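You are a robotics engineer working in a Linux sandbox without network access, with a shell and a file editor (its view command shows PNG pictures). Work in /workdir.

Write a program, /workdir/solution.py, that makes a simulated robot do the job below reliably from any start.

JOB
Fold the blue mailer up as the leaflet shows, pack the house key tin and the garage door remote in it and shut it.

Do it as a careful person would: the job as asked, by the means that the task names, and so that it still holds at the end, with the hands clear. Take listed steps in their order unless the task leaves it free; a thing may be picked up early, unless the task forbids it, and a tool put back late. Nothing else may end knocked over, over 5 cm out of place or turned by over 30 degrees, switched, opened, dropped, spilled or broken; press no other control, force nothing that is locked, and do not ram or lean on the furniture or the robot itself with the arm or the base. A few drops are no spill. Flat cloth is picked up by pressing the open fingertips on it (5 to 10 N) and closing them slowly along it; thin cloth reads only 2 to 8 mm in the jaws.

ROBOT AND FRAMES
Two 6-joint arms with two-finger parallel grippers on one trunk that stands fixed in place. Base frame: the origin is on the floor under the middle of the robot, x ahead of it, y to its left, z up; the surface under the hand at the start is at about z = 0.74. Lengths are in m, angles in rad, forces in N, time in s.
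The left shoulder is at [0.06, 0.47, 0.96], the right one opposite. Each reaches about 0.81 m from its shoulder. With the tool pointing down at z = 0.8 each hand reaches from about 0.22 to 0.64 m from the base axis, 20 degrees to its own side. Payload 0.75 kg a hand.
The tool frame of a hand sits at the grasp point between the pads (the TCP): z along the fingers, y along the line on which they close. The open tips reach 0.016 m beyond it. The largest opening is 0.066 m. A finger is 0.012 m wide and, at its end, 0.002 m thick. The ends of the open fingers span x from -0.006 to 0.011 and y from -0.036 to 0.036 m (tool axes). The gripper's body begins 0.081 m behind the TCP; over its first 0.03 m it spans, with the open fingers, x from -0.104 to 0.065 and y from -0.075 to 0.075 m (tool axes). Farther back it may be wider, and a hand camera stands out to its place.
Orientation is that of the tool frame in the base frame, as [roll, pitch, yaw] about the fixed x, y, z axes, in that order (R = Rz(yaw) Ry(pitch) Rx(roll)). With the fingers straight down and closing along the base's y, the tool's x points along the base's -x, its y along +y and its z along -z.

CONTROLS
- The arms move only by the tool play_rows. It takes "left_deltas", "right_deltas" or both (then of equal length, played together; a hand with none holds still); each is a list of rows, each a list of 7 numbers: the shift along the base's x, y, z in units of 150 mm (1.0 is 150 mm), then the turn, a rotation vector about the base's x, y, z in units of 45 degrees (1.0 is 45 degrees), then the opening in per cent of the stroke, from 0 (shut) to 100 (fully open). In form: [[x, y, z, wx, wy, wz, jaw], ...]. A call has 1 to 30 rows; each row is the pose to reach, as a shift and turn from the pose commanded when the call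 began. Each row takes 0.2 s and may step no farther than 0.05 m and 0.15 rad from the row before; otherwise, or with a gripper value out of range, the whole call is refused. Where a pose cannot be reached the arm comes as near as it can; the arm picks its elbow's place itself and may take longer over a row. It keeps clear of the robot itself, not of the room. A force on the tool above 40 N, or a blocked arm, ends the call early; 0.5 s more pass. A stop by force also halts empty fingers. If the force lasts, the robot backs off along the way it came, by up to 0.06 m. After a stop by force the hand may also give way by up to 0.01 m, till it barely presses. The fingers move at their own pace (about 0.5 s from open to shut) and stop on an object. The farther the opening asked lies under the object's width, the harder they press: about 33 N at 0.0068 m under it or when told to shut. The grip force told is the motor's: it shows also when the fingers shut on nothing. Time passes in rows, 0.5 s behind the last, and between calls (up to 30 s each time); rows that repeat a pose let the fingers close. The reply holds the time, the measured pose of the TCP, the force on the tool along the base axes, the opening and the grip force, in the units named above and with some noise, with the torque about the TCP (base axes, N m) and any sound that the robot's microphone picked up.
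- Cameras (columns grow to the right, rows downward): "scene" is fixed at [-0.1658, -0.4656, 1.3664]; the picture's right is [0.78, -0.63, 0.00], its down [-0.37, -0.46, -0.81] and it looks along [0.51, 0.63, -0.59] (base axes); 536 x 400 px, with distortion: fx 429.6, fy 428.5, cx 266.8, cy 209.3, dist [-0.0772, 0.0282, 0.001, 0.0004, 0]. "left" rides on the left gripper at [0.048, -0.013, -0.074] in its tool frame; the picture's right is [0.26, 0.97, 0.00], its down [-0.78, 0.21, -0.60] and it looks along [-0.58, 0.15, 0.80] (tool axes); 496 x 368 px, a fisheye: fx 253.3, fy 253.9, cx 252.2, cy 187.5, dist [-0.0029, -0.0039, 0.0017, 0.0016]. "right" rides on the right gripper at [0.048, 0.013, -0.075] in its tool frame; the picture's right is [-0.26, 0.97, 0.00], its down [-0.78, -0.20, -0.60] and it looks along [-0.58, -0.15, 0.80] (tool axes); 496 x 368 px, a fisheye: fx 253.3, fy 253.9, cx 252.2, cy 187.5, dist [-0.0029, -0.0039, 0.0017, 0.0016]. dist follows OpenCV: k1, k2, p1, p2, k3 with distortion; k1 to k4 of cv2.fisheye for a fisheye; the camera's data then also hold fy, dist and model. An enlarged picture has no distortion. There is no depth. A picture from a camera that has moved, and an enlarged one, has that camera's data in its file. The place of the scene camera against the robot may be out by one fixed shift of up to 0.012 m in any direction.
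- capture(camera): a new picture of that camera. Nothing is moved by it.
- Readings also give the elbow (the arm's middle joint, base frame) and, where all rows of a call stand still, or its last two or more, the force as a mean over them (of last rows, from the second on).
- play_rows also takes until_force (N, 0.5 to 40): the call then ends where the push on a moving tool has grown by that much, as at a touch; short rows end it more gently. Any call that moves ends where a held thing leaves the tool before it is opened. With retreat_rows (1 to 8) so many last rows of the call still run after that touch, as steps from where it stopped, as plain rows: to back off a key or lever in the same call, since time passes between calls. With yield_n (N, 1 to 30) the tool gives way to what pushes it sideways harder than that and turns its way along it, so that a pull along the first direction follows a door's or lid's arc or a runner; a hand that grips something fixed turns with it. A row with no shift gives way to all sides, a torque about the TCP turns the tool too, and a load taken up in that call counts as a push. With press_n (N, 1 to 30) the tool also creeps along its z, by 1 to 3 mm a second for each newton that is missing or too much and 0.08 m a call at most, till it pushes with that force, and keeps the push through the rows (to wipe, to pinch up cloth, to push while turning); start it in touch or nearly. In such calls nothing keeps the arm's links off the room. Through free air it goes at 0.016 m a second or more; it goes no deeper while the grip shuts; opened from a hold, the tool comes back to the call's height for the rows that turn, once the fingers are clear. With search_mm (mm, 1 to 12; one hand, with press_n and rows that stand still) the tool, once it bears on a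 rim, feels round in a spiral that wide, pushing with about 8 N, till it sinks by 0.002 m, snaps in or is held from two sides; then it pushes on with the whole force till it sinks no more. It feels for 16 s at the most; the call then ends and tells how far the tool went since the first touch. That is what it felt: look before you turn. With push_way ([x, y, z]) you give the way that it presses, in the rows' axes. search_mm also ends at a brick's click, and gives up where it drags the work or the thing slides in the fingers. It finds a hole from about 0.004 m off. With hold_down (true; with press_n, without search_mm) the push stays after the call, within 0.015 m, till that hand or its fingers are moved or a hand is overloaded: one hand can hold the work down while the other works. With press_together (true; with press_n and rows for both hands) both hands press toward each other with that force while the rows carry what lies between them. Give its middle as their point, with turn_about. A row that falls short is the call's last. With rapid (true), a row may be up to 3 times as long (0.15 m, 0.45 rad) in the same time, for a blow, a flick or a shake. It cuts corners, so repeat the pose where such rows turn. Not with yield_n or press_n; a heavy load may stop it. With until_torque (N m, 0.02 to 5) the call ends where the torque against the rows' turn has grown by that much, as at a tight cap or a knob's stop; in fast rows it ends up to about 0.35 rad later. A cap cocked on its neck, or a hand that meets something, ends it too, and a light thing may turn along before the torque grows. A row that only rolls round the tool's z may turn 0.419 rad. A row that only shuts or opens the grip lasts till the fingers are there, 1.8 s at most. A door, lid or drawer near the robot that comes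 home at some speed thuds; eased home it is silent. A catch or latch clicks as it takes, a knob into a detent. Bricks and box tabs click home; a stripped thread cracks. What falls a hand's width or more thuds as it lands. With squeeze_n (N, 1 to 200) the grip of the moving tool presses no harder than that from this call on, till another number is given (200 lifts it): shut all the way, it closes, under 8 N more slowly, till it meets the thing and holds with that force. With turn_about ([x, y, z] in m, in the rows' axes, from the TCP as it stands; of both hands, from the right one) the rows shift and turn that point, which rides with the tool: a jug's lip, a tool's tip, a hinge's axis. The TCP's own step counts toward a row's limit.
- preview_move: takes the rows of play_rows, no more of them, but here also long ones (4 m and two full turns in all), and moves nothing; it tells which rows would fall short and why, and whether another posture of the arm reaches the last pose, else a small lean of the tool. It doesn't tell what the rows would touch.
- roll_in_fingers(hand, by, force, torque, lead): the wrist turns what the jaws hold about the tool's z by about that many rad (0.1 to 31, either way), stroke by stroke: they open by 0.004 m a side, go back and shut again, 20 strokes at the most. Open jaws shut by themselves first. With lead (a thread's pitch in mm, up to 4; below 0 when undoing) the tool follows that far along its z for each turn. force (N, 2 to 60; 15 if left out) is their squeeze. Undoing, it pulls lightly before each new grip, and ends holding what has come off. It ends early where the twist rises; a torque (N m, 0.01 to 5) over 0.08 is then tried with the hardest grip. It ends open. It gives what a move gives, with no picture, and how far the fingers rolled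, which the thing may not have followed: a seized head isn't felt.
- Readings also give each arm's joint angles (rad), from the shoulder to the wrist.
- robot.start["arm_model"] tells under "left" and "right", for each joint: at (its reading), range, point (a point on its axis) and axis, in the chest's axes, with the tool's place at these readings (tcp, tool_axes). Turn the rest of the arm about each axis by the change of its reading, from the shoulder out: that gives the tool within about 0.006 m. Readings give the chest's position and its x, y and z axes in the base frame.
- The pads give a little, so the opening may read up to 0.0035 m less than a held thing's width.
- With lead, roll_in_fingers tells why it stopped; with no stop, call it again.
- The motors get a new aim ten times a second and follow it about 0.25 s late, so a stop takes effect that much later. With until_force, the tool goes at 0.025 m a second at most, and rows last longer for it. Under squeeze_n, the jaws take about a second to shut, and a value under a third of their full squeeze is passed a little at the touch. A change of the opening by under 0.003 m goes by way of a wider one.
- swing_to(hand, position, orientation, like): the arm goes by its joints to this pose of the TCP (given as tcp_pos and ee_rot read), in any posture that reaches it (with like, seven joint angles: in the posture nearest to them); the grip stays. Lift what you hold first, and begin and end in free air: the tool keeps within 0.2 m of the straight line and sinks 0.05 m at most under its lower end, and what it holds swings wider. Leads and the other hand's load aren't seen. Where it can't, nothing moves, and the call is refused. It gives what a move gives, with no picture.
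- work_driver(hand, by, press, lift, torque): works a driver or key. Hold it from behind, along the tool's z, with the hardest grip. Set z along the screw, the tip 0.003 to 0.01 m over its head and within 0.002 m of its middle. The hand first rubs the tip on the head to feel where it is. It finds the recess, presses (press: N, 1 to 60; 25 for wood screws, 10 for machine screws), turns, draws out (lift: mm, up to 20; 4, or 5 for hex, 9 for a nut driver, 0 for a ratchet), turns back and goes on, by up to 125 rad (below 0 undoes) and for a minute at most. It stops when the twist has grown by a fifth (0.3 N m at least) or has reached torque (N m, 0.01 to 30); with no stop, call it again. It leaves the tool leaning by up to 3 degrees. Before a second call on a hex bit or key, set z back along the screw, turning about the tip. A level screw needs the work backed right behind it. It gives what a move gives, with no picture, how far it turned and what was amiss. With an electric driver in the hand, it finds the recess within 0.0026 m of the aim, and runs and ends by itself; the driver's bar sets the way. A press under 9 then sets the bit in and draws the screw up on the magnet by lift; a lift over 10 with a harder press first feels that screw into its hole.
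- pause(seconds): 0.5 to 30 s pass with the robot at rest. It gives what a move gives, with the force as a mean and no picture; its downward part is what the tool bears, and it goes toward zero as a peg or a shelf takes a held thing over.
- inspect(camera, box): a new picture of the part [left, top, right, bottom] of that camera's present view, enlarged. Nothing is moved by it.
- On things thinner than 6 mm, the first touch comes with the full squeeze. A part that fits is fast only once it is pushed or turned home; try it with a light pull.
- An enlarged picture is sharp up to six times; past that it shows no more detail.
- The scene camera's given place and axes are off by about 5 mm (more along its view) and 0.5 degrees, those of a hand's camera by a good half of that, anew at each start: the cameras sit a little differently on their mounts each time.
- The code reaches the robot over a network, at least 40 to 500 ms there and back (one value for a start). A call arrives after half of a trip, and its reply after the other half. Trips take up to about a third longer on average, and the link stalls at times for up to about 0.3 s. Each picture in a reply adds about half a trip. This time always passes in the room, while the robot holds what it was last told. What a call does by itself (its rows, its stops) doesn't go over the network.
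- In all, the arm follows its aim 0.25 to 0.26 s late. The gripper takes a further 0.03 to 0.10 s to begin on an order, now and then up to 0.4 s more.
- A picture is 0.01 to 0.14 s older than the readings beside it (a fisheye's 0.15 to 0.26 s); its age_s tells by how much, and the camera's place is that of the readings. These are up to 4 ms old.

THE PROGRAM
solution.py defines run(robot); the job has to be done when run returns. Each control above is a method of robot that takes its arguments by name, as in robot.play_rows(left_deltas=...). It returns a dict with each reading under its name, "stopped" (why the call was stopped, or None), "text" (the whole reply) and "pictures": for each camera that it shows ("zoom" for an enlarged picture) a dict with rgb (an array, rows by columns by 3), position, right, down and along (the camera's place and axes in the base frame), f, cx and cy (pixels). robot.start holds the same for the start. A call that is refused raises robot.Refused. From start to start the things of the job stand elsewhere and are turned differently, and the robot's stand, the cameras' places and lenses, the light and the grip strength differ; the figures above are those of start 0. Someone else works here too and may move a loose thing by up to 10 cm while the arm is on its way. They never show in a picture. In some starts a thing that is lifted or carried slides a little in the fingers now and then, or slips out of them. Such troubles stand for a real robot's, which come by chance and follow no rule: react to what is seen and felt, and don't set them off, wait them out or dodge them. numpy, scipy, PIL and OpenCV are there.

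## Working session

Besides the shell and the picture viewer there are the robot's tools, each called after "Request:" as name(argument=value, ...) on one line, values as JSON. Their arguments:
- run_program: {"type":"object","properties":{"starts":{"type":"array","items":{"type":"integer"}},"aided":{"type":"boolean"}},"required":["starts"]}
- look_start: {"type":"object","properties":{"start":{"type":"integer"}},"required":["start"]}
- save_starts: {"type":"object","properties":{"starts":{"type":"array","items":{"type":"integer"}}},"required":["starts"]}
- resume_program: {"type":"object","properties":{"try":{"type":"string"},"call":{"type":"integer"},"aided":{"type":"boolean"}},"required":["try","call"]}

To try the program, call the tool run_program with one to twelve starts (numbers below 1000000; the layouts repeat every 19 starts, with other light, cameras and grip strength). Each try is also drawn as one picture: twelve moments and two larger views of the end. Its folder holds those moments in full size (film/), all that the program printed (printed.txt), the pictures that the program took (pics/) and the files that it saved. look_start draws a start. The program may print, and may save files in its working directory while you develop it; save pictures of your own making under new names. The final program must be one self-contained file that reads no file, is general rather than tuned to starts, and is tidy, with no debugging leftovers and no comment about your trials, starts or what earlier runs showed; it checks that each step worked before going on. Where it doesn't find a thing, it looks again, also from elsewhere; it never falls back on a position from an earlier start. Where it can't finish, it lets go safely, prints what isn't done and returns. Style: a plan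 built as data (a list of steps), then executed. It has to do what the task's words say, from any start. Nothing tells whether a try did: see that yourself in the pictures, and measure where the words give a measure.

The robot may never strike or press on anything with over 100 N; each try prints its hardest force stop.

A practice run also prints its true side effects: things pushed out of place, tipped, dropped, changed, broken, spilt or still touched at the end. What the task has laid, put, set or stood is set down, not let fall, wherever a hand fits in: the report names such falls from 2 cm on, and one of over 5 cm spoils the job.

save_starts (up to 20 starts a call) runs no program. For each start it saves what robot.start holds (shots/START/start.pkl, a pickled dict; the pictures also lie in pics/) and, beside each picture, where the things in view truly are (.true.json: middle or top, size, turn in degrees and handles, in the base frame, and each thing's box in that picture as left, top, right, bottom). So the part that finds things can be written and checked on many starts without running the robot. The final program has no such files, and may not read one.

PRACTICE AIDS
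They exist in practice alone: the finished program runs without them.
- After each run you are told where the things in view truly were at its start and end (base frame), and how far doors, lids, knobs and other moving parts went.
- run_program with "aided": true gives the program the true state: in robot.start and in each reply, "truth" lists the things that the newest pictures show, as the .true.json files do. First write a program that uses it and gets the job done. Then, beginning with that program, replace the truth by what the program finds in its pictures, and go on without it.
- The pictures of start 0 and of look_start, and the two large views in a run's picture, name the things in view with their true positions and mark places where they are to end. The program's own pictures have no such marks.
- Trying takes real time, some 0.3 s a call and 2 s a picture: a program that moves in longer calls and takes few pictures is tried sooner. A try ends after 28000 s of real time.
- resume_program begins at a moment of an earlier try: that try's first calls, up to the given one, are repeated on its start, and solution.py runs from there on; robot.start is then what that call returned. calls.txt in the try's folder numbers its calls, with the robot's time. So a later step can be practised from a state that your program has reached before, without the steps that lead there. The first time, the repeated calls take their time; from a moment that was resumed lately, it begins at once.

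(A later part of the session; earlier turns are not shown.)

Request:
run_program(starts=[76,74,44,81,70,63,82,75,68,84,69,83], aided=true)

```text
start 76: the program ran to its end; ended at 876 s after 517 calls; force stops 0; side effects: none; picture: runs/075_start76/film.png
truly, at the start (base frame, m): blue mailer middle [0.341, 0.083, 0.741], turned -110.0 degrees; house key tin middle [0.436, 0.399, 0.748], turned -69.0 degrees; blue mailer inside top [0.345, 0.081, 0.743], turned -110.0 degrees; garage door remote middle [0.293, -0.23, 0.748], turned 130.0 degrees; blue mailer right back ear middle [0.377, -0.036, 0.741], turned to 0.0 degrees (shut 90.0, open 0.0); blue mailer right outer wall middle [0.303, -0.024, 0.741], turned to -0.0 degrees (shut 90.0, open 0.0); blue mailer right wall top middle [0.293, -0.054, 0.741], turned to -0.0 degrees (shut 90.0, open 0.0); blue mailer right inner wall middle [0.282, -0.084, 0.741], turned to -0.0 degrees (shut 90.0, open 0.0); blue mailer right lid wing middle [0.45, -0.055, 0.741], turned to 0.0 degrees (shut 90.0, open 0.0); blue mailer right front ear middle [0.238, 0.013, 0.741], turned to -0.0 degrees (shut 90.0, open 0.0); blue mailer back wall middle [0.412, 0.057, 0.741], turned to -0.0 degrees (shut 90.0, open 0.0); blue mailer left inner wall middle [0.4, 0.249, 0.741], turned to -0.0 degrees (shut 90.0, open 0.0); blue mailer left wall top middle [0.39, 0.219, 0.741], turned to -0.0 degrees (shut 90.0, open 0.0); blue mailer lid middle [0.482, 0.032, 0.741], turned to -0.0 degrees (shut 90.0, open 0.0); blue mailer left outer wall middle [0.379, 0.189, 0.741], turned to -0.0 degrees (shut 90.0, open 0.0); blue mailer front wall middle [0.27, 0.108, 0.741], turned to 0.0 degrees (shut 90.0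, open 0.0)
truly, at the end (base frame, m): blue mailer middle [0.383, 0.015, 0.741], turned -98.0 degrees; house key tin middle [0.384, 0.016, 0.751], turned -96.0 degrees; blue mailer inside top [0.387, 0.014, 0.743], turned -98.0 degrees; garage door remote middle [0.382, 0.011, 0.767], turned 83.0 degrees; blue mailer right wall top middle [0.373, -0.065, 0.8], turned to 88.2 degrees (shut 90.0, open 0.0); blue mailer right front ear middle [0.346, -0.061, 0.769], turned to 89.4 degrees (shut 90.0, open 0.0); blue mailer left wall top middle [0.394, 0.094, 0.799], turned to 91.9 degrees (shut 90.0, open 0.0); blue mailer right outer wall middle [0.372, -0.068, 0.771], turned to 89.5 degrees (shut 90.0, open 0.0); blue mailer right inner wall middle [0.373, -0.061, 0.772], turned to 91.0 degrees (shut 90.0, open 0.0); blue mailer right lid wing middle [0.376, -0.052, 0.777], turned to 103.2 degrees (shut 90.0, open 0.0); blue mailer right back ear middle [0.398, -0.068, 0.769], turned to 89.4 degrees (shut 90.0, open 0.0); blue mailer left outer wall middle [0.394, 0.097, 0.771], turned to 89.5 degrees (shut 90.0, open 0.0); blue mailer left inner wall middle [0.394, 0.09, 0.771], turned to 87.4 degrees (shut 90.0, open 0.0); blue mailer left front ear middle [0.367, 0.098, 0.769], turned to 89.4 degrees (shut 90.0, open 0.0); blue mailer left lid wing middle [0.394, 0.081, 0.777], turned to 103.3 degrees (shut 90.0, open 0.0); blue mailer lid middle [0.384, 0.015, 0.797], turned to 91.8 degrees (shut 90.0, open 0.0)
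truly, parts that move: blue mailer right back ear turns from 90 (shut) to 0 (open) degrees: 0 at the start, -48.5 to 172 on the way, 89.4 at the end; blue mailer right outer wall turns from 90 (shut) to 0 (open) degrees: -0 at the start, -0.1 to 90.5 on the way, 89.5 at the end; blue mailer right wall top turns from 90 (shut) to 0 (open) degrees: -0 at the start, -0.2 to 89.9 on the way, 88.2 at the end; blue mailer right inner wall turns from 90 (shut) to 0 (open) degrees: -0 at the start, -0 to 111.5 on the way, 91 at the end; blue mailer right lid wing turns from 90 (shut) to 0 (open) degrees: 0 at the start, -5 to 172 on the way, 103.2 at the end; blue mailer right front ear turns from 90 (shut) to 0 (open) degrees: -0 at the start, -54.6 to 152.9 on the way, 89.4 at the end; blue mailer back wall turns from 90 (shut) to 0 (open) degrees: -0 at the start, -0.7 to 154.1 on the way, 91.1 at the end; blue mailer left inner wall turns from 90 (shut) to 0 (open) degrees: -0 at the start, -0 to 111.3 on the way, 87.4 at the end
t 876.5

start 74: the program ran to its end; ended at 918 s after 594 calls; force stops 0; side effects: none; picture: runs/075_start74/film.png
truly, at the start (base frame, m): blue mailer middle [0.387, 0.031, 0.741], turned -63.0 degrees; house key tin middle [0.507, 0.363, 0.748], turned -81.0 degrees; blue mailer inside top [0.391, 0.032, 0.743], turned -63.0 degrees; garage door remote middle [0.356, -0.316, 0.748], turned 147.0 degrees; blue mailer right front ear middle [0.368, -0.092, 0.741], turned to -0.0 degrees (shut 90.0, open 0.0); blue mailer front wall middle [0.321, -0.004, 0.741], turned to 0.0 degrees (shut 90.0, open 0.0); blue mailer right outer wall middle [0.439, -0.069, 0.741], turned to -0.0 degrees (shut 90.0, open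 0.0); blue mailer right wall top middle [0.454, -0.098, 0.741], turned to -0.0 degrees (shut 90.0, open 0.0); blue mailer right inner wall middle [0.468, -0.126, 0.741], turned to -0.0 degrees (shut 90.0, open 0.0); blue mailer left inner wall middle [0.306, 0.187, 0.741], turned to -0.0 degrees (shut 90.0, open 0.0); blue mailer left wall top middle [0.321, 0.159, 0.741], turned to -0.0 degrees (shut 90.0, open 0.0); blue mailer left back ear middle [0.407, 0.153, 0.741], turned to 0.0 degrees (shut 90.0, open 0.0); blue mailer left outer wall middle [0.336, 0.131, 0.741], turned to -0.0 degrees (shut 90.0, open 0.0); blue mailer right back ear middle [0.499, -0.024, 0.741], turned to 0.0 degrees (shut 90.0, open 0.0); blue mailer left lid wing middle [0.477, 0.182, 0.741], turned to 0.0 degrees (shut 90.0, open 0.0); blue mailer left front ear middle [0.276, 0.085, 0.741], turned to -0.0 degrees (shut 90.0, open 0.0)
truly, at the end (base frame, m): blue mailer middle [0.379, 0.01, 0.741], turned -107.0 degrees; house key tin middle [0.368, 0.021, 0.751], turned -107.0 degrees; blue mailer inside top [0.383, 0.008, 0.743], turned -107.0 degrees; garage door remote middle [0.362, 0.013, 0.767], turned -112.0 degrees; blue mailer right wall top middle [0.356, -0.067, 0.8], turned to 88.8 degrees (shut 90.0, open 0.0); blue mailer right front ear middle [0.33, -0.059, 0.769], turned to 89.4 degrees (shut 90.0, open 0.0); blue mailer right outer wall middle [0.355, -0.07, 0.771], turned to 89.5 degrees (shut 90.0, open 0.0); blue mailer right lid wing middle [0.36, -0.06, 0.776], turned to 90.1 degrees (shut 90.0, open 0.0); blue mailer right inner wall middle [0.357, -0.064, 0.771], turned to 90.5 degrees (shut 90.0, open 0.0); blue mailer right back ear middle [0.38,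 -0.075, 0.768], turned to 89.4 degrees (shut 90.0, open 0.0); blue mailer left wall top middle [0.402, 0.086, 0.8], turned to 88.9 degrees (shut 90.0, open 0.0); blue mailer left outer wall middle [0.403, 0.09, 0.771], turned to 89.5 degrees (shut 90.0, open 0.0); blue mailer left inner wall middle [0.401, 0.083, 0.771], turned to 90.4 degrees (shut 90.0, open 0.0); blue mailer left front ear middle [0.376, 0.094, 0.769], turned to 89.4 degrees (shut 90.0, open 0.0); blue mailer left lid wing middle [0.4, 0.073, 0.777], turned to 103.2 degrees (shut 90.0, open 0.0); blue mailer lid middle [0.379, 0.009, 0.797], turned to 91.7 degrees (shut 90.0, open 0.0)
truly, parts that move: blue mailer right front ear turns from 90 (shut) to 0 (open) degrees: -0 at the start, -84.5 to 150.2 on the way, 89.4 at the end; blue mailer front wall turns from 90 (shut) to 0 (open) degrees: 0 at the start, -0.2 to 150.6 on the way, 89.1 at the end; blue mailer right outer wall turns from 90 (shut) to 0 (open) degrees: -0 at the start, -1.7 to 90.6 on the way, 89.5 at the end; blue mailer right wall top turns from 90 (shut) to 0 (open) degrees: -0 at the start, -0 to 92.2 on the way, 88.8 at the end; blue mailer right inner wall turns from 90 (shut) to 0 (open) degrees: -0 at the start, -0 to 112.7 on the way, 90.5 at the end; blue mailer left inner wall turns from 90 (shut) to 0 (open) degrees: -0 at the start, -0 to 109.7 on the way, 90.4 at the end; blue mailer left wall top turns from 90 (shut) to 0 (open) degrees: -0 at the start, -0 to 92 on the way, 88.9 at the end; blue mailer left back ear turns from 90 (shut) to 0 (open) degrees: 0 at the start, -40.8 to 172 on the way, 89.4 at the end
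Could not fold the left back ear in: the left back ear has not stayed in
t 918.4

start 44: the program ran to its end; ended at 1170 s after 656 calls; force stops 0; side effects: none; picture: runs/075_start44/film.png
truly, at the start (base frame, m): blue mailer middle [0.411, 0.11, 0.741], turned -69.0 degrees; house key tin middle [0.483, 0.463, 0.748], turned 179.0 degrees; blue mailer inside top [0.415, 0.111, 0.743], turned -69.0 degrees; garage door remote middle [0.527, -0.255, 0.748], turned 33.0 degrees; blue mailer left inner wall middle [0.348, 0.275, 0.741], turned to -0.0 degrees (shut 90.0, open 0.0); blue mailer left wall top middle [0.36, 0.245, 0.741], turned to -0.0 degrees (shut 90.0, open 0.0); blue mailer left outer wall middle [0.371, 0.215, 0.741], turned to -0.0 degrees (shut 90.0, open 0.0); blue mailer left back ear middle [0.445, 0.23, 0.741], turned to 0.0 degrees (shut 90.0, open 0.0); blue mailer right front ear middle [0.378, -0.01, 0.741], turned to -0.0 degrees (shut 90.0, open 0.0); blue mailer left front ear middle [0.307, 0.177, 0.741], turned to -0.0 degrees (shut 90.0, open 0.0); blue mailer front wall middle [0.341, 0.083, 0.741], turned to 0.0 degrees (shut 90.0, open 0.0); blue mailer left lid wing middle [0.517, 0.25, 0.741], turned to 0.0 degrees (shut 90.0, open 0.0); blue mailer right outer wall middle [0.452, 0.005, 0.741], turned to -0.0 degrees (shut 90.0, open 0.0); blue mailer back wall middle [0.482, 0.137, 0.741], turned to -0.0 degrees (shut 90.0, open 0.0); blue mailer right wall top middle [0.463, -0.025, 0.741], turned to -0.0 degrees (shut 90.0, open 0.0); blue mailer right inner wall middle [0.474, -0.055, 0.741], turned to -0.0 degrees (shut 90.0, open 0.0)
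truly, at the end (base frame, m): blue mailer middle [0.373, 0.013, 0.741], turned -115.0 degrees; house key tin middle [0.366, 0.018, 0.751], turned 66.0 degrees; blue mailer inside top [0.376, 0.011, 0.743], turned -115.0 degrees; garage door remote middle [0.36, 0.02, 0.767], turned 66.0 degrees; blue mailer right wall top middle [0.339, -0.059, 0.8], turned to 79.1 degrees (shut 90.0, open 0.0); blue mailer right front ear middle [0.314, -0.048, 0.769], turned to 89.4 degrees (shut 90.0, open 0.0); blue mailer right outer wall middle [0.337, -0.062, 0.771], turned to 89.6 degrees (shut 90.0, open 0.0); blue mailer right inner wall middle [0.34, -0.056, 0.773], turned to 100.1 degrees (shut 90.0, open 0.0); blue mailer right lid wing middle [0.344, -0.052, 0.776], turned to 91.9 degrees (shut 90.0, open 0.0); blue mailer right back ear middle [0.362, -0.07, 0.768], turned to 89.4 degrees (shut 90.0, open 0.0); blue mailer left wall top middle [0.407, 0.086, 0.8], turned to 81.2 degrees (shut 90.0, open 0.0); blue mailer left outer wall middle [0.408, 0.089, 0.771], turned to 89.6 degrees (shut 90.0, open 0.0); blue mailer left front ear middle [0.383, 0.097, 0.769], turned to 89.4 degrees (shut 90.0, open 0.0); blue mailer left inner wall middle [0.405, 0.082, 0.772], turned to 98.0 degrees (shut 90.0, open 0.0); blue mailer left lid wing middle [0.403, 0.073, 0.777], turned to 103.2 degrees (shut 90.0, open 0.0); blue mailer lid middle [0.373, 0.013, 0.797], turned to 91.7 degrees (shut 90.0, open 0.0)
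truly, parts that move: blue mailer left inner wall turns from 90 (shut) to 0 (open) degrees: -0 at the start, -0 to 110.3 on the way, 98 at the end; blue mailer left wall top turns from 90 (shut) to 0 (open) degrees: -0 at the start, -0 to 86 on the way, 81.2 at the end; blue mailer left outer wall turns from 90 (shut) to 0 (open) degrees: -0 at the start, -1.6 to 90.5 on the way, 89.6 at the end; blue mailer left back ear turns from 90 (shut) to 0 (open) degrees: 0 at the start, -31.9 to 172 on the way, 90 at the end; blue mailer right front ear turns from 90 (shut) to 0 (open) degrees: -0 at the start, -72.6 to 152.2 on the way, 89.4 at the end; blue mailer left front ear turns from 90 (shut) to 0 (open) degrees: -0 at the start, -90.1 to 147.6 on the way, 89.4 at the end; blue mailer front wall turns from 90 (shut) to 0 (open) degrees: 0 at the start, -1 to 159.5 on the way, 89.1 at the end; blue mailer left lid wing turns from 90 (shut) to 0 (open) degrees: 0 at the start, -11 to 172 on the way, 103.2 at the end
Could not fold the left back ear in: the left back ear has not stayed in
Could not fold the left back ear in: the left back ear has not stayed in
t 1170.0

start 81: the program ran to its end; ended at 1040 s after 563 calls; force stops 0; side effects: none; picture: runs/075_start81/film.png
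truly, at the start (base frame, m): blue mailer middle [0.311, 0.112, 0.741], turned -76.0 degrees; house key tin middle [0.419, 0.461, 0.748], turned 177.0 degrees; blue mailer inside top [0.315, 0.113, 0.743], turned -76.0 degrees; garage door remote middle [0.348, -0.242, 0.748], turned 40.0 degrees; blue mailer right front ear middle [0.264, -0.003, 0.741], turned to -0.0 degrees (shut 90.0, open 0.0); blue mailer right outer wall middle [0.338, 0.003, 0.741], turned to -0.0 degrees (shut 90.0, open 0.0); blue mailer right wall top middle [0.346, -0.029, 0.741], turned to -0.0 degrees (shut 90.0, open 0.0); blue mailer right inner wall middle [0.354, -0.059, 0.741], turned to -0.0 degrees (shut 90.0, open 0.0); blue mailer front wall middle [0.238, 0.093, 0.741], turned to 0.0 degrees (shut 90.0, open 0.0); blue mailer right back ear middle [0.407, 0.033, 0.741], turned to 0.0 degrees (shut 90.0, open 0.0); blue mailer back wall middle [0.384, 0.13, 0.741], turned to -0.0 degrees (shut 90.0, open 0.0); blue mailer right lid wing middle [0.478, 0.058, 0.741], turned to 0.0 degrees (shut 90.0, open 0.0); blue mailer left lid wing middle [0.433, 0.238, 0.741], turned to 0.0 degrees (shut 90.0, open 0.0); blue mailer left front ear middle [0.215, 0.19, 0.741], turned to -0.0 degrees (shut 90.0, open 0.0); blue mailer left back ear middle [0.358, 0.227, 0.741], turned to 0.0 degrees (shut 90.0, open 0.0); blue mailer lid middle [0.456, 0.148, 0.741], turned to -0.0 degrees (shut 90.0, open 0.0)
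truly, at the end (base frame, m): blue mailer middle [0.394, -0.032, 0.741], turned -138.0 degrees; house key tin middle [0.392, -0.039, 0.751], turned 44.0 degrees; blue mailer inside top [0.396, -0.035, 0.743], turned -138.0 degrees; garage door remote middle [0.388, -0.038, 0.767], turned 44.0 degrees; blue mailer tuck flap middle [0.368, -0.004, 0.877], turned to -21.1 degrees (shut 90.0, open 0.0); blue mailer lid middle [0.4, -0.04, 0.827], turned to 50.4 degrees (shut 90.0, open 0.0); blue mailer left lid wing middle [0.444, 0.017, 0.811], turned to 93.8 degrees (shut 90.0, open 0.0); blue mailer left wall top middle [0.453, 0.022, 0.799], turned to 90.5 degrees (shut 90.0, open 0.0); blue mailer front wall middle [0.36, 0.004, 0.77], turned to 83.6 degrees (shut 90.0, open 0.0); blue mailer right lid wing middle [0.339, -0.078, 0.811], turned to 92.4 degrees (shut 90.0, open 0.0); blue mailer left front ear middle [0.433, 0.044, 0.771], turned to 89.3 degrees (shut 90.0, open 0.0); blue mailer right wall top middle [0.334, -0.086, 0.8], turned to 90.1 degrees (shut 90.0, open 0.0); blue mailer left inner wall middle [0.45, 0.019, 0.771], turned to 88.8 degrees (shut 90.0, open 0.0); blue mailer left outer wall middle [0.455, 0.024, 0.771], turned to 89.5 degrees (shut 90.0, open 0.0); blue mailer right front ear middle [0.314, -0.064, 0.771], turned to 89.3 degrees (shut 90.0, open 0.0); blue mailer back wall middle [0.424, -0.066, 0.771], turned to 91.3 degrees (shut 90.0, open 0.0)
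truly, parts that move: blue mailer right front ear turns from 90 (shut) to 0 (open) degrees: -0 at the start, -71.2 to 151.8 on the way, 89.3 at the end; blue mailer right outer wall turns from 90 (shut) to 0 (open) degrees: -0 at the start, -0.1 to 90.5 on the way, 89.4 at the end; blue mailer right wall top turns from 90 (shut) to 0 (open) degrees: -0 at the start, -0.4 to 92.1 on the way, 90.1 at the end; blue mailer right inner wall turns from 90 (shut) to 0 (open) degrees: -0 at the start, -0 to 109.7 on the way, 88.8 at the end; blue mailer front wall turns from 90 (shut) to 0 (open) degrees: 0 at the start, -1.5 to 159 on the way, 83.6 at the end; blue mailer right back ear turns from 90 (shut) to 0 (open) degrees: 0 at the start, -31.6 to 172 on the way, 89.3 at the end; blue mailer back wall turns from 90 (shut) to 0 (open) degrees: -0 at the start, -0.6 to 150 on the way, 91.3 at the end; blue mailer right lid wing turns from 90 (shut) to 0 (open) degrees: 0 at the start, -1.2 to 161.5 on the way, 92.4 at the end
t 1039.6

start 70: the program ran to its end; ended at 1008 s after 574 calls; force stops 0; side effects: none; picture: runs/075_start70/film.png
truly, at the start (base frame, m): blue mailer middle [0.433, 0.089, 0.742], turned -54.0 degrees; house key tin middle [0.436, 0.322, 0.748], turned 135.0 degrees; blue mailer inside top [0.437, 0.091, 0.743], turned -54.0 degrees; garage door remote middle [0.429, -0.267, 0.748], turned -106.0 degrees; blue mailer front wall middle [0.373, 0.044, 0.742], turned to -0.0 degrees (shut 90.0, open 0.0); blue mailer left back ear middle [0.434, 0.213, 0.742], turned to 0.0 degrees (shut 90.0, open 0.0); blue mailer left wall top middle [0.347, 0.205, 0.742], turned to -0.0 degrees (shut 90.0, open 0.0);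 blue mailer left inner wall middle [0.329, 0.231, 0.742], turned to -0.0 degrees (shut 90.0, open 0.0); blue mailer left outer wall middle [0.367, 0.179, 0.742], turned to -0.0 degrees (shut 90.0, open 0.0); blue mailer right front ear middle [0.433, -0.036, 0.742], turned to -0.0 degrees (shut 90.0, open 0.0); blue mailer left lid wing middle [0.498, 0.252, 0.742], turned to -0.0 degrees (shut 90.0, open 0.0); blue mailer left front ear middle [0.315, 0.125, 0.742], turned to -0.0 degrees (shut 90.0, open 0.0); blue mailer back wall middle [0.494, 0.134, 0.742], turned to -0.0 degrees (shut 90.0, open 0.0); blue mailer right outer wall middle [0.5, -0.002, 0.742], turned to -0.0 degrees (shut 90.0, open 0.0); blue mailer lid middle [0.554, 0.177, 0.742], turned to -0.0 degrees (shut 90.0, open 0.0); blue mailer right wall top middle [0.519, -0.028, 0.742], turned to -0.0 degrees (shut 90.0, open 0.0)
truly, at the end (base frame, m): blue mailer middle [0.422, -0.087, 0.741], turned -144.0 degrees; house key tin middle [0.421, -0.088, 0.751], turned 39.0 degrees; blue mailer inside top [0.424, -0.09, 0.743], turned -144.0 degrees; garage door remote middle [0.418, -0.095, 0.767], turned -144.0 degrees; blue mailer tuck flap middle [0.414, -0.076, 0.894], turned to 1.4 degrees (shut 90.0, open 0.0); blue mailer lid middle [0.437, -0.109, 0.836], turned to 39.8 degrees (shut 90.0, open 0.0); blue mailer left lid wing middle [0.486, -0.053, 0.824], turned to 88.6 degrees (shut 90.0, open 0.0); blue mailer front wall middle [0.393, -0.046, 0.77], turned to 82.8 degrees (shut 90.0, open 0.0); blue mailer left wall top middle [0.487, -0.04, 0.8], turned to 79.4 degrees (shut 90.0, open 0.0); blue mailer right lid wing middle [0.37, -0.136, 0.825], turned to 94.5 degrees (shut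 90.0, open 0.0); blue mailer left front ear middle [0.469, -0.016, 0.771], turned to 89.3 degrees (shut 90.0, open 0.0); blue mailer right wall top middle [0.356, -0.133, 0.8], turned to 79.2 degrees (shut 90.0, open 0.0); blue mailer left inner wall middle [0.484, -0.042, 0.773], turned to 99.8 degrees (shut 90.0, open 0.0); blue mailer left outer wall middle [0.49, -0.038, 0.771], turned to 89.5 degrees (shut 90.0, open 0.0); blue mailer right front ear middle [0.339, -0.109, 0.771], turned to 89.3 degrees (shut 90.0, open 0.0); blue mailer right inner wall middle [0.359, -0.131, 0.773], turned to 99.9 degrees (shut 90.0, open 0.0)
truly, parts that move: blue mailer front wall turns from 90 (shut) to 0 (open) degrees: -0 at the start, -1 to 157.8 on the way, 82.8 at the end; blue mailer left back ear turns from 90 (shut) to 0 (open) degrees: 0 at the start, -36.5 to 172 on the way, 89.3 at the end; blue mailer left wall top turns from 90 (shut) to 0 (open) degrees: -0 at the start, -0 to 85.5 on the way, 79.4 at the end; blue mailer left inner wall turns from 90 (shut) to 0 (open) degrees: -0 at the start, -0 to 110.1 on the way, 99.8 at the end; blue mailer left outer wall turns from 90 (shut) to 0 (open) degrees: -0 at the start, -1 to 90.5 on the way, 89.5 at the end; blue mailer right front ear turns from 90 (shut) to 0 (open) degrees: -0 at the start, -67.2 to 151.9 on the way, 89.3 at the end; blue mailer left lid wing turns from 90 (shut) to 0 (open) degrees: -0 at the start, -5.9 to 152.5 on the way, 88.6 at the end; blue mailer left front ear turns from 90 (shut) to 0 (open) degrees: -0 at the start, -86.9 to 149 on the way, 89.3 at the end
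t 1007.7

start 63: the program ran to its end; ended at 1179 s after 549 calls; force stops 0; side effects: none; picture: runs/075_start63/film.png
truly, at the start (base frame, m): blue mailer middle [0.411, 0.11, 0.741], turned -69.0 degrees; house key tin middle [0.483, 0.463, 0.748], turned 179.0 degrees; blue mailer inside top [0.415, 0.111, 0.743], turned -69.0 degrees; garage door remote middle [0.527, -0.255, 0.748], turned 33.0 degrees; blue mailer left wall top middle [0.36, 0.245, 0.741], turned to -0.0 degrees (shut 90.0, open 0.0); blue mailer left inner wall middle [0.348, 0.275, 0.741], turned to -0.0 degrees (shut 90.0, open 0.0); blue mailer left outer wall middle [0.371, 0.215, 0.741], turned to -0.0 degrees (shut 90.0, open 0.0); blue mailer left back ear middle [0.445, 0.23, 0.741], turned to 0.0 degrees (shut 90.0, open 0.0); blue mailer left front ear middle [0.307, 0.177, 0.741], turned to -0.0 degrees (shut 90.0, open 0.0); blue mailer right front ear middle [0.378, -0.01, 0.741], turned to -0.0 degrees (shut 90.0, open 0.0); blue mailer left lid wing middle [0.517, 0.25, 0.741], turned to 0.0 degrees (shut 90.0, open 0.0); blue mailer back wall middle [0.482, 0.137, 0.741], turned to -0.0 degrees (shut 90.0, open 0.0); blue mailer front wall middle [0.341, 0.083, 0.741], turned to 0.0 degrees (shut 90.0, open 0.0); blue mailer right outer wall middle [0.452, 0.005, 0.741], turned to -0.0 degrees (shut 90.0, open 0.0); blue mailer lid middle [0.551, 0.163, 0.741], turned to -0.0 degrees (shut 90.0, open 0.0); blue mailer right wall top middle [0.463, -0.025, 0.741], turned to -0.0 degrees (shut 90.0, open 0.0)
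truly, at the end (base frame, m): blue mailer middle [0.379, 0.011, 0.741], turned -112.0 degrees; house key tin middle [0.375, 0.014, 0.751], turned 68.0 degrees; blue mailer inside top [0.382, 0.009, 0.743], turned -112.0 degrees; garage door remote middle [0.373, 0.009, 0.767], turned 68.0 degrees; blue mailer right wall top middle [0.349, -0.064, 0.8], turned to 84.9 degrees (shut 90.0, open 0.0); blue mailer right front ear middle [0.324, -0.054, 0.769], turned to 89.4 degrees (shut 90.0, open 0.0); blue mailer right outer wall middle [0.348, -0.067, 0.771], turned to 89.5 degrees (shut 90.0, open 0.0); blue mailer right inner wall middle [0.351, -0.06, 0.772], turned to 94.4 degrees (shut 90.0, open 0.0); blue mailer right lid wing middle [0.354, -0.056, 0.776], turned to 93.5 degrees (shut 90.0, open 0.0); blue mailer right back ear middle [0.373, -0.073, 0.768], turned to 89.4 degrees (shut 90.0, open 0.0); blue mailer left wall top middle [0.408, 0.085, 0.8], turned to 86.5 degrees (shut 90.0, open 0.0); blue mailer left outer wall middle [0.41, 0.088, 0.771], turned to 89.5 degrees (shut 90.0, open 0.0); blue mailer left inner wall middle [0.407, 0.082, 0.772], turned to 92.8 degrees (shut 90.0, open 0.0); blue mailer left front ear middle [0.383, 0.095, 0.769], turned to 89.4 degrees (shut 90.0, open 0.0); blue mailer left lid wing middle [0.405, 0.072, 0.777], turned to 103.2 degrees (shut 90.0, open 0.0); blue mailer lid middle [0.379, 0.01, 0.797], turned to 91.6 degrees (shut 90.0, open 0.0)
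truly, parts that move: blue mailer left wall top turns from 90 (shut) to 0 (open) degrees: -0 at the start, -0 to 88.8 on the way, 86.5 at the end; blue mailer left inner wall turns from 90 (shut) to 0 (open) degrees: -0 at the start, -0 to 112.2 on the way, 92.8 at the end; blue mailer left outer wall turns from 90 (shut) to 0 (open) degrees: -0 at the start, -0 to 90.5 on the way, 89.5 at the end; blue mailer left back ear turns from 90 (shut) to 0 (open) degrees: 0 at the start, -33.4 to 172 on the way, 89.4 at the end; blue mailer left front ear turns from 90 (shut) to 0 (open) degrees: -0 at the start, -55.5 to 150.4 on the way, 89.4 at the end; blue mailer right front ear turns from 90 (shut) to 0 (open) degrees: -0 at the start, -88.1 to 151.2 on the way, 89.4 at the end; blue mailer left lid wing turns from 90 (shut) to 0 (open) degrees: 0 at the start, -9.6 to 172 on the way, 103.2 at the end; blue mailer back wall turns from 90 (shut) to 0 (open) degrees: -0 at the start, -0.9 to 150.2 on the way, 91.3 at the end
t 1178.6

start 82: the program ran to its end; ended at 1016 s after 639 calls; force stops 0; side effects: none; picture: runs/075_start82/film.png
truly, at the start (base frame, m): blue mailer middle [0.411, 0.11, 0.741], turned -69.0 degrees; house key tin middle [0.483, 0.463, 0.748], turned 179.0 degrees; blue mailer inside top [0.415, 0.111, 0.743], turned -69.0 degrees; garage door remote middle [0.527, -0.255, 0.748], turned 33.0 degrees; blue mailer left wall top middle [0.36, 0.245, 0.741], turned to -0.0 degrees (shut 90.0, open 0.0); blue mailer left outer wall middle [0.371, 0.215, 0.741], turned to -0.0 degrees (shut 90.0, open 0.0); blue mailer left inner wall middle [0.348, 0.274, 0.741], turned to -0.0 degrees (shut 90.0, open 0.0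); blue mailer left front ear middle [0.307, 0.177, 0.741], turned to -0.0 degrees (shut 90.0, open 0.0); blue mailer left back ear middle [0.445, 0.229, 0.741], turned to 0.0 degrees (shut 90.0, open 0.0); blue mailer right front ear middle [0.378, -0.01, 0.741], turned to -0.0 degrees (shut 90.0, open 0.0); blue mailer front wall middle [0.341, 0.083, 0.741], turned to 0.0 degrees (shut 90.0, open 0.0); blue mailer back wall middle [0.482, 0.137, 0.741], turned to -0.0 degrees (shut 90.0, open 0.0); blue mailer left lid wing middle [0.518, 0.25, 0.741], turned to 0.0 degrees (shut 90.0, open 0.0); blue mailer right outer wall middle [0.452, 0.005, 0.741], turned to -0.0 degrees (shut 90.0, open 0.0); blue mailer right wall top middle [0.463, -0.026, 0.741], turned to -0.0 degrees (shut 90.0, open 0.0); blue mailer right inner wall middle [0.474, -0.055, 0.741], turned to -0.0 degrees (shut 90.0, open 0.0)
truly, at the end (base frame, m): blue mailer middle [0.395, 0.006, 0.741], turned -107.0 degrees; house key tin middle [0.375, 0.008, 0.751], turned 73.0 degrees; blue mailer inside top [0.399, 0.005, 0.743], turned -107.0 degrees; garage door remote middle [0.371, 0.009, 0.767], turned 73.0 degrees; blue mailer tuck flap middle [0.362, 0.016, 0.858], turned to 75.1 degrees (shut 90.0, open 0.0); blue mailer right lid wing middle [0.375, -0.063, 0.821], turned to 88.8 degrees (shut 90.0, open 0.0); blue mailer right wall top middle [0.372, -0.071, 0.8], turned to 87.7 degrees (shut 90.0, open 0.0); blue mailer lid middle [0.411, 0.001, 0.834], turned to 37.9 degrees (shut 90.0, open 0.0); blue mailer right front ear middle [0.345, -0.062, 0.77], turned to 89.3 degrees (shut 90.0, open 0.0); blue mailer right outer wall middle [0.371, -0.074, 0.771], turned to 89.5 degrees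 (shut 90.0, open 0.0); blue mailer right inner wall middle [0.373, -0.067, 0.772], turned to 91.5 degrees (shut 90.0, open 0.0); blue mailer right back ear middle [0.396, -0.078, 0.768], turned to 89.4 degrees (shut 90.0, open 0.0); blue mailer front wall middle [0.349, 0.02, 0.77], turned to 86.8 degrees (shut 90.0, open 0.0); blue mailer left lid wing middle [0.416, 0.07, 0.821], turned to 103.5 degrees (shut 90.0, open 0.0); blue mailer back wall middle [0.439, -0.007, 0.771], turned to 91.3 degrees (shut 90.0, open 0.0); blue mailer left wall top middle [0.418, 0.083, 0.8], turned to 88.0 degrees (shut 90.0, open 0.0)
truly, parts that move: blue mailer left wall top turns from 90 (shut) to 0 (open) degrees: -0 at the start, -0 to 91.6 on the way, 88 at the end; blue mailer left outer wall turns from 90 (shut) to 0 (open) degrees: -0 at the start, -0.1 to 90.5 on the way, 89.5 at the end; blue mailer left inner wall turns from 90 (shut) to 0 (open) degrees: -0 at the start, -0 to 111 on the way, 91.3 at the end; blue mailer left front ear turns from 90 (shut) to 0 (open) degrees: -0 at the start, -70.2 to 151.4 on the way, 89.3 at the end; blue mailer left back ear turns from 90 (shut) to 0 (open) degrees: 0 at the start, -32.5 to 172 on the way, 89.4 at the end; blue mailer right front ear turns from 90 (shut) to 0 (open) degrees: -0 at the start, -92.5 to 148.3 on the way, 89.3 at the end; blue mailer front wall turns from 90 (shut) to 0 (open) degrees: 0 at the start, -1.1 to 158.8 on the way, 86.8 at the end; blue mailer back wall turns from 90 (shut) to 0 (open) degrees: -0 at the start, -0.4 to 149.8 on the way, 91.3 at the end
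Could not fold the right back ear in: the right back ear has not stayed in
Could not fold the right back ear in: the right back ear has not stayed in
t 1015.5

start 75: the program ran to its end; ended at 971 s after 556 calls; force stops 0; side effects: none; picture: runs/075_start75/film.png
truly, at the start (base frame, m): blue mailer middle [0.418, 0.03, 0.741], turned -66.0 degrees; house key tin middle [0.368, 0.341, 0.748], turned 126.0 degrees; blue mailer inside top [0.422, 0.031, 0.743], turned -66.0 degrees; garage door remote middle [0.382, -0.226, 0.748], turned 14.0 degrees; blue mailer right front ear middle [0.392, -0.092, 0.741], turned to -0.0 degrees (shut 90.0, open 0.0); blue mailer right wall top middle [0.478, -0.102, 0.741], turned to -0.0 degrees (shut 90.0, open 0.0); blue mailer right inner wall middle [0.491, -0.131, 0.741], turned to -0.0 degrees (shut 90.0, open 0.0); blue mailer right outer wall middle [0.465, -0.073, 0.741], turned to -0.0 degrees (shut 90.0, open 0.0); blue mailer front wall middle [0.35, -0.001, 0.741], turned to 0.0 degrees (shut 90.0, open 0.0); blue mailer right back ear middle [0.527, -0.031, 0.741], turned to 0.0 degrees (shut 90.0, open 0.0); blue mailer left inner wall middle [0.345, 0.19, 0.741], turned to -0.0 degrees (shut 90.0, open 0.0); blue mailer left wall top middle [0.358, 0.162, 0.741], turned to -0.0 degrees (shut 90.0, open 0.0); blue mailer left outer wall middle [0.372, 0.132, 0.741], turned to -0.0 degrees (shut 90.0, open 0.0); blue mailer left back ear middle [0.444, 0.151, 0.741], turned to 0.0 degrees (shut 90.0, open 0.0); blue mailer back wall middle [0.487, 0.061, 0.741], turned to -0.0 degrees (shut 90.0, open 0.0); blue mailer left front ear middle [0.31, 0.09, 0.741], turned to -0.0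 degrees (shut 90.0, open 0.0)
truly, at the end (base frame, m): blue mailer middle [0.409, 0.007, 0.741], turned -126.0 degrees; house key tin middle [0.394, 0.017, 0.751], turned 54.0 degrees; blue mailer inside top [0.413, 0.005, 0.743], turned -126.0 degrees; garage door remote middle [0.391, 0.011, 0.767], turned 55.0 degrees; blue mailer tuck flap middle [0.397, 0.016, 0.897], turned to 1.2 degrees (shut 90.0, open 0.0); blue mailer right lid wing middle [0.372, -0.053, 0.827], turned to 91.7 degrees (shut 90.0, open 0.0); blue mailer right wall top middle [0.363, -0.058, 0.8], turned to 83.2 degrees (shut 90.0, open 0.0); blue mailer lid middle [0.428, -0.006, 0.838], turned to 30.8 degrees (shut 90.0, open 0.0); blue mailer right front ear middle [0.34, -0.041, 0.77], turned to 89.3 degrees (shut 90.0, open 0.0); blue mailer right outer wall middle [0.361, -0.061, 0.771], turned to 89.5 degrees (shut 90.0, open 0.0); blue mailer right inner wall middle [0.365, -0.055, 0.772], turned to 96.0 degrees (shut 90.0, open 0.0); blue mailer right back ear middle [0.384, -0.073, 0.769], turned to 89.4 degrees (shut 90.0, open 0.0); blue mailer front wall middle [0.37, 0.036, 0.77], turned to 86.4 degrees (shut 90.0, open 0.0); blue mailer back wall middle [0.447, -0.02, 0.771], turned to 90.7 degrees (shut 90.0, open 0.0); blue mailer left lid wing middle [0.454, 0.06, 0.827], turned to 98.9 degrees (shut 90.0, open 0.0); blue mailer left wall top middle [0.456, 0.072, 0.8], turned to 86.3 degrees (shut 90.0, open 0.0)
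truly, parts that move: blue mailer right front ear turns from 90 (shut) to 0 (open) degrees: -0 at the start, -88.7 to 149.2 on the way, 89.3 at the end; blue mailer right wall top turns from 90 (shut) to 0 (open) degrees: -0 at the start, -0 to 86.5 on the way, 83.2 at the end; blue mailer right inner wall turns from 90 (shut) to 0 (open) degrees: -0 at the start, -0 to 100.5 on the way, 96 at the end; blue mailer right outer wall turns from 90 (shut) to 0 (open) degrees: -0 at the start, -1.8 to 90.5 on the way, 89.5 at the end; blue mailer front wall turns from 90 (shut) to 0 (open) degrees: 0 at the start, -1.3 to 156.2 on the way, 86.4 at the end; blue mailer right back ear turns from 90 (shut) to 0 (open) degrees: 0 at the start, -31.6 to 172 on the way, 89.4 at the end; blue mailer left inner wall turns from 90 (shut) to 0 (open) degrees: -0 at the start, -0 to 109.9 on the way, 92.9 at the end; blue mailer left wall top turns from 90 (shut) to 0 (open) degrees: -0 at the start, -0 to 88.4 on the way, 86.3 at the end
Could not fold the left back ear in: the left back ear has not stayed in
t 971.3

start 68: the program ran to its end; ended at 1235 s after 602 calls; force stops 0; side effects: none; picture: runs/075_start68/film.png
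truly, at the start (base frame, m): blue mailer middle [0.37, 0.053, 0.741], turned -97.0 degrees; house key tin middle [0.443, 0.358, 0.748], turned 157.0 degrees; blue mailer inside top [0.373, 0.052, 0.743], turned -97.0 degrees; garage door remote middle [0.381, -0.262, 0.748], turned -5.0 degrees; blue mailer left inner wall middle [0.39, 0.228, 0.741], turned to -0.0 degrees (shut 90.0, open 0.0); blue mailer left wall top middle [0.387, 0.197, 0.741], turned to -0.0 degrees (shut 90.0, open 0.0); blue mailer left outer wall middle [0.383, 0.164, 0.741], turned to -0.0 degrees (shut 90.0, open 0.0); blue mailer left front ear middle [0.308, 0.161, 0.741], turned to -0.0 degrees (shut 90.0, open 0.0); blue mailer left back ear middle [0.455, 0.143, 0.741], turned to 0.0 degrees (shut 90.0, open 0.0); blue mailer front wall middle [0.295, 0.062, 0.741], turned to 0.0 degrees (shut 90.0, open 0.0); blue mailer left lid wing middle [0.529, 0.127, 0.741], turned to 0.0 degrees (shut 90.0, open 0.0); blue mailer back wall middle [0.445, 0.044, 0.741], turned to -0.0 degrees (shut 90.0, open 0.0); blue mailer right front ear middle [0.284, -0.038, 0.741], turned to -0.0 degrees (shut 90.0, open 0.0); blue mailer right outer wall middle [0.356, -0.059, 0.741], turned to -0.0 degrees (shut 90.0, open 0.0); blue mailer right wall top middle [0.353, -0.091, 0.741], turned to -0.0 degrees (shut 90.0, open 0.0); blue mailer lid middle [0.518, 0.035, 0.741], turned to -0.0 degrees (shut 90.0, open 0.0)
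truly, at the end (base frame, m): blue mailer middle [0.375, 0.007, 0.741], turned -122.0 degrees; house key tin middle [0.371, 0.015, 0.751], turned 59.0 degrees; blue mailer inside top [0.379, 0.005, 0.743], turned -122.0 degrees; garage door remote middle [0.369, 0.015, 0.767], turned 58.0 degrees; blue mailer right wall top middle [0.333, -0.061, 0.8], turned to 87.5 degrees (shut 90.0, open 0.0); blue mailer right front ear middle [0.31, -0.047, 0.769], turned to 89.4 degrees (shut 90.0, open 0.0); blue mailer right outer wall middle [0.331, -0.064, 0.771], turned to 89.5 degrees (shut 90.0, open 0.0); blue mailer right inner wall middle [0.335, -0.058, 0.772], turned to 91.8 degrees (shut 90.0, open 0.0); blue mailer right lid wing middle [0.339, -0.054, 0.776], turned to 92.7 degrees (shut 90.0, open 0.0); blue mailer right back ear middle [0.355, -0.075, 0.768], turned to 89.4 degrees (shut 90.0, open 0.0); blue mailer left wall top middle [0.418, 0.075, 0.8], turned to 88.2 degrees (shut 90.0, open 0.0); blue mailer left outer wall middle [0.42, 0.077, 0.771], turned to 89.5 degrees (shut 90.0, open 0.0); blue mailer left front ear middle [0.395, 0.089, 0.769], turned to 89.4 degrees (shut 90.0, open 0.0); blue mailer left inner wall middle [0.416, 0.071, 0.772], turned to 91.1 degrees (shut 90.0, open 0.0); blue mailer left lid wing middle [0.413, 0.063, 0.777], turned to 103.2 degrees (shut 90.0, open 0.0); blue mailer lid middle [0.376, 0.006, 0.797], turned to 91.7 degrees (shut 90.0, open 0.0)
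truly, parts that move: blue mailer left inner wall turns from 90 (shut) to 0 (open) degrees: -0 at the start, -0 to 111.7 on the way, 91.1 at the end; blue mailer left wall top turns from 90 (shut) to 0 (open) degrees: -0 at the start, -0 to 90.6 on the way, 88.2 at the end; blue mailer left outer wall turns from 90 (shut) to 0 (open) degrees: -0 at the start, -0 to 90.5 on the way, 89.5 at the end; blue mailer left front ear turns from 90 (shut) to 0 (open) degrees: -0 at the start, -45.7 to 149 on the way, 89.4 at the end; blue mailer left back ear turns from 90 (shut) to 0 (open) degrees: 0 at the start, -41.5 to 172 on the way, 89.4 at the end; blue mailer front wall turns from 90 (shut) to 0 (open) degrees: 0 at the start, -1.4 to 151.6 on the way, 89.2 at the end; blue mailer left lid wing turns from 90 (shut) to 0 (open) degrees: 0 at the start, -4.8 to 172 on the way, 103.2 at the end; blue mailer back wall turns from 90 (shut) to 0 (open) degrees: -0 at the start, -0 to 152.1 on the way, 91.2 at the end
Could not pack the remote: the garage door remote is not between the fingers
Could not pack the remote: the garage door remote is not between the fingers
t 1234.4

start 84: the program ran to its end; ended at 921 s after 526 calls; force stops 0; side effects: none; picture: runs/075_start84/film.png
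truly, at the start (base frame, m): blue mailer middle [0.422, 0.102, 0.741], turned -66.0 degrees; house key tin middle [0.505, 0.338, 0.748], turned 42.0 degrees; blue mailer inside top [0.426, 0.104, 0.743], turned -66.0 degrees; garage door remote middle [0.447, -0.245, 0.748], turned 59.0 degrees; blue mailer left outer wall middle [0.377, 0.205, 0.741], turned to -0.0 degrees (shut 90.0, open 0.0); blue mailer left wall top middle [0.363, 0.235, 0.741], turned to -0.0 degrees (shut 90.0, open 0.0); blue mailer left inner wall middle [0.351, 0.264, 0.741], turned to -0.0 degrees (shut 90.0, open 0.0); blue mailer left front ear middle [0.314, 0.164, 0.741], turned to -0.0 degrees (shut 90.0, open 0.0); blue mailer left back ear middle [0.449, 0.224, 0.741], turned to 0.0 degrees (shut 90.0, open 0.0); blue mailer front wall middle [0.354, 0.072, 0.741], turned to 0.0 degrees (shut 90.0, open 0.0); blue mailer back wall middle [0.491, 0.133, 0.741], turned to -0.0 degrees (shut 90.0, open 0.0); blue mailer left lid wing middle [0.521, 0.248, 0.741], turned to 0.0 degrees (shut 90.0, open 0.0); blue mailer right front ear middle [0.395, -0.019, 0.741], turned to -0.0 degrees (shut 90.0, open 0.0); blue mailer lid middle [0.559, 0.163, 0.741], turned to -0.0 degrees (shut 90.0, open 0.0); blue mailer right outer wall middle [0.468, 0.0, 0.741], turned to -0.0 degrees (shut 90.0, open 0.0); blue mailer right back ear middle [0.531, 0.041, 0.741], turned to 0.0 degrees (shut 90.0, open 0.0)
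truly, at the end (base frame, m): blue mailer middle [0.407, -0.017, 0.788], turned -132.0 degrees; house key tin middle [0.393, -0.01, 0.768], turned -133.0 degrees; blue mailer inside top [0.406, -0.016, 0.792], turned -132.0 degrees; garage door remote middle [0.378, -0.003, 0.765], turned 47.0 degrees; blue mailer right back ear middle [0.335, -0.06, 0.816], turned to 89.4 degrees (shut 90.0, open 0.0); blue mailer right outer wall middle [0.329, -0.059, 0.791], turned to 89.5 degrees (shut 90.0, open 0.0); blue mailer right wall top middle [0.31, -0.037, 0.794], turned to 87.6 degrees (shut 90.0, open 0.0); blue mailer right inner wall middle [0.334, -0.053, 0.791], turned to 91.6 degrees (shut 90.0, open 0.0); blue mailer right lid wing middle [0.299, -0.016, 0.798], turned to 90.3 degrees (shut 90.0, open 0.0); blue mailer back wall middle [0.389, 0.0, 0.836], turned to 91.3 degrees (shut 90.0, open 0.0); blue mailer lid middle [0.339, 0.045, 0.816], turned to 34.8 degrees (shut 90.0, open 0.0); blue mailer right front ear middle [0.329, -0.055, 0.762], turned to 89.3 degrees (shut 90.0, open 0.0); blue mailer tuck flap middle [0.294, 0.085, 0.78], turned to 1.3 degrees (shut 90.0, open 0.0); blue mailer front wall middle [0.382, 0.006, 0.741], turned to 84.2 degrees (shut 90.0, open 0.0); blue mailer left lid wing middle [0.393, 0.088, 0.798], turned to 100.7 degrees (shut 90.0, open 0.0); blue mailer left wall top middle [0.418, 0.081, 0.794], turned to 92.3 degrees (shut 90.0, open 0.0)
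truly, parts that move: blue mailer left outer wall turns from 90 (shut) to 0 (open) degrees: -0 at the start, -0 to 90.5 on the way, 89.5 at the end; blue mailer left wall top turns from 90 (shut) to 0 (open) degrees: -0 at the start, -0 to 92.4 on the way, 92.3 at the end; blue mailer left inner wall turns from 90 (shut) to 0 (open) degrees: -0 at the start, -0 to 109.5 on the way, 87 at the end; blue mailer left front ear turns from 90 (shut) to 0 (open) degrees: -0 at the start, -58 to 148.3 on the way, 89.3 at the end; blue mailer left back ear turns from 90 (shut) to 0 (open) degrees: 0 at the start, -32.7 to 172 on the way, 89.5 at the end; blue mailer front wall turns from 90 (shut) to 0 (open) degrees: 0 at the start, -1.1 to 155.1 on the way, 84.2 at the end; blue mailer back wall turns from 90 (shut) to 0 (open) degrees: -0 at the start, -0.3 to 150.1 on the way, 91.3 at the end; blue mailer left lid wing turns from 90 (shut) to 0 (open) degrees: 0 at the start, -7.3 to 169.3 on the way, 100.7 at the end
t 920.9

start 69: the program ran to its end; ended at 847 s after 529 calls; force stops 1, the hardest at 40 N; side effects: none; picture: runs/075_start69/film.png
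truly, at the start (base frame, m): blue mailer middle [0.37, 0.03, 0.741], turned -69.0 degrees; house key tin middle [0.396, 0.36, 0.748], turned -164.0 degrees; blue mailer inside top [0.374, 0.032, 0.743], turned -69.0 degrees; garage door remote middle [0.355, -0.279, 0.748], turned 49.0 degrees; blue mailer left inner wall middle [0.306, 0.195, 0.741], turned to -0.0 degrees (shut 90.0, open 0.0); blue mailer left wall top middle [0.318, 0.165, 0.741], turned to -0.0 degrees (shut 90.0, open 0.0); blue mailer left back ear middle [0.403, 0.15, 0.741], turned to 0.0 degrees (shut 90.0, open 0.0); blue mailer left outer wall middle [0.329, 0.135, 0.741], turned to -0.0 degrees (shut 90.0, open 0.0); blue mailer left lid wing middle [0.475, 0.171, 0.741], turned to 0.0 degrees (shut 90.0, open 0.0); blue mailer left front ear middle [0.265, 0.097, 0.741], turned to -0.0 degrees (shut 90.0, open 0.0); blue mailer back wall middle [0.441, 0.057, 0.741], turned to -0.0 degrees (shut 90.0, open 0.0); blue mailer right front ear middle [0.337, -0.09, 0.741], turned to -0.0 degrees (shut 90.0, open 0.0); blue mailer lid middle [0.509, 0.084, 0.741], turned to -0.0 degrees (shut 90.0, open 0.0); blue mailer right outer wall middle [0.411, -0.075, 0.741], turned to -0.0 degrees (shut 90.0, open 0.0); blue mailer right wall top middle [0.422, -0.105, 0.741], turned to -0.0 degrees (shut 90.0, open 0.0); blue mailer right inner wall middle [0.434, -0.134, 0.741], turned to -0.0 degrees (shut 90.0, open 0.0)
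truly, at the end (base frame, m): blue mailer middle [0.367, -0.026, 0.741], turned -114.0 degrees; house key tin middle [0.369, -0.017, 0.751], turned 65.0 degrees; blue mailer inside top [0.371, -0.027, 0.743], turned -114.0 degrees; garage door remote middle [0.364, -0.019, 0.767], turned 64.0 degrees; blue mailer tuck flap middle [0.355, -0.02, 0.899], turned to 0.7 degrees (shut 90.0, open 0.0); blue mailer lid middle [0.388, -0.035, 0.838], turned to 29.1 degrees (shut 90.0, open 0.0); blue mailer left lid wing middle [0.401, 0.037, 0.827], turned to 93.9 degrees (shut 90.0, open 0.0); blue mailer right lid wing middle [0.342, -0.093, 0.827], turned to 90.8 degrees (shut 90.0, open 0.0); blue mailer left wall top middle [0.401, 0.047, 0.8], turned to 88.3 degrees (shut 90.0, open 0.0); blue mailer front wall middle [0.321, -0.005, 0.77], turned to 82.1 degrees (shut 90.0, open 0.0); blue mailer left front ear middle [0.373, 0.06, 0.771], turned to 89.3 degrees (shut 90.0, open 0.0); blue mailer right wall top middle [0.334, -0.099, 0.8], turned to 87.4 degrees (shut 90.0, open 0.0); blue mailer left inner wall middle [0.399, 0.044, 0.772], turned to 91.0 degrees (shut 90.0, open 0.0); blue mailer left outer wall middle [0.402, 0.05, 0.771], turned to 89.5 degrees (shut 90.0, open 0.0); blue mailer right front ear middle [0.307, -0.086, 0.771], turned to 89.3 degrees (shut 90.0, open 0.0); blue mailer back wall middle [0.409, -0.045, 0.771], turned to 91.3 degrees (shut 90.0, open 0.0)
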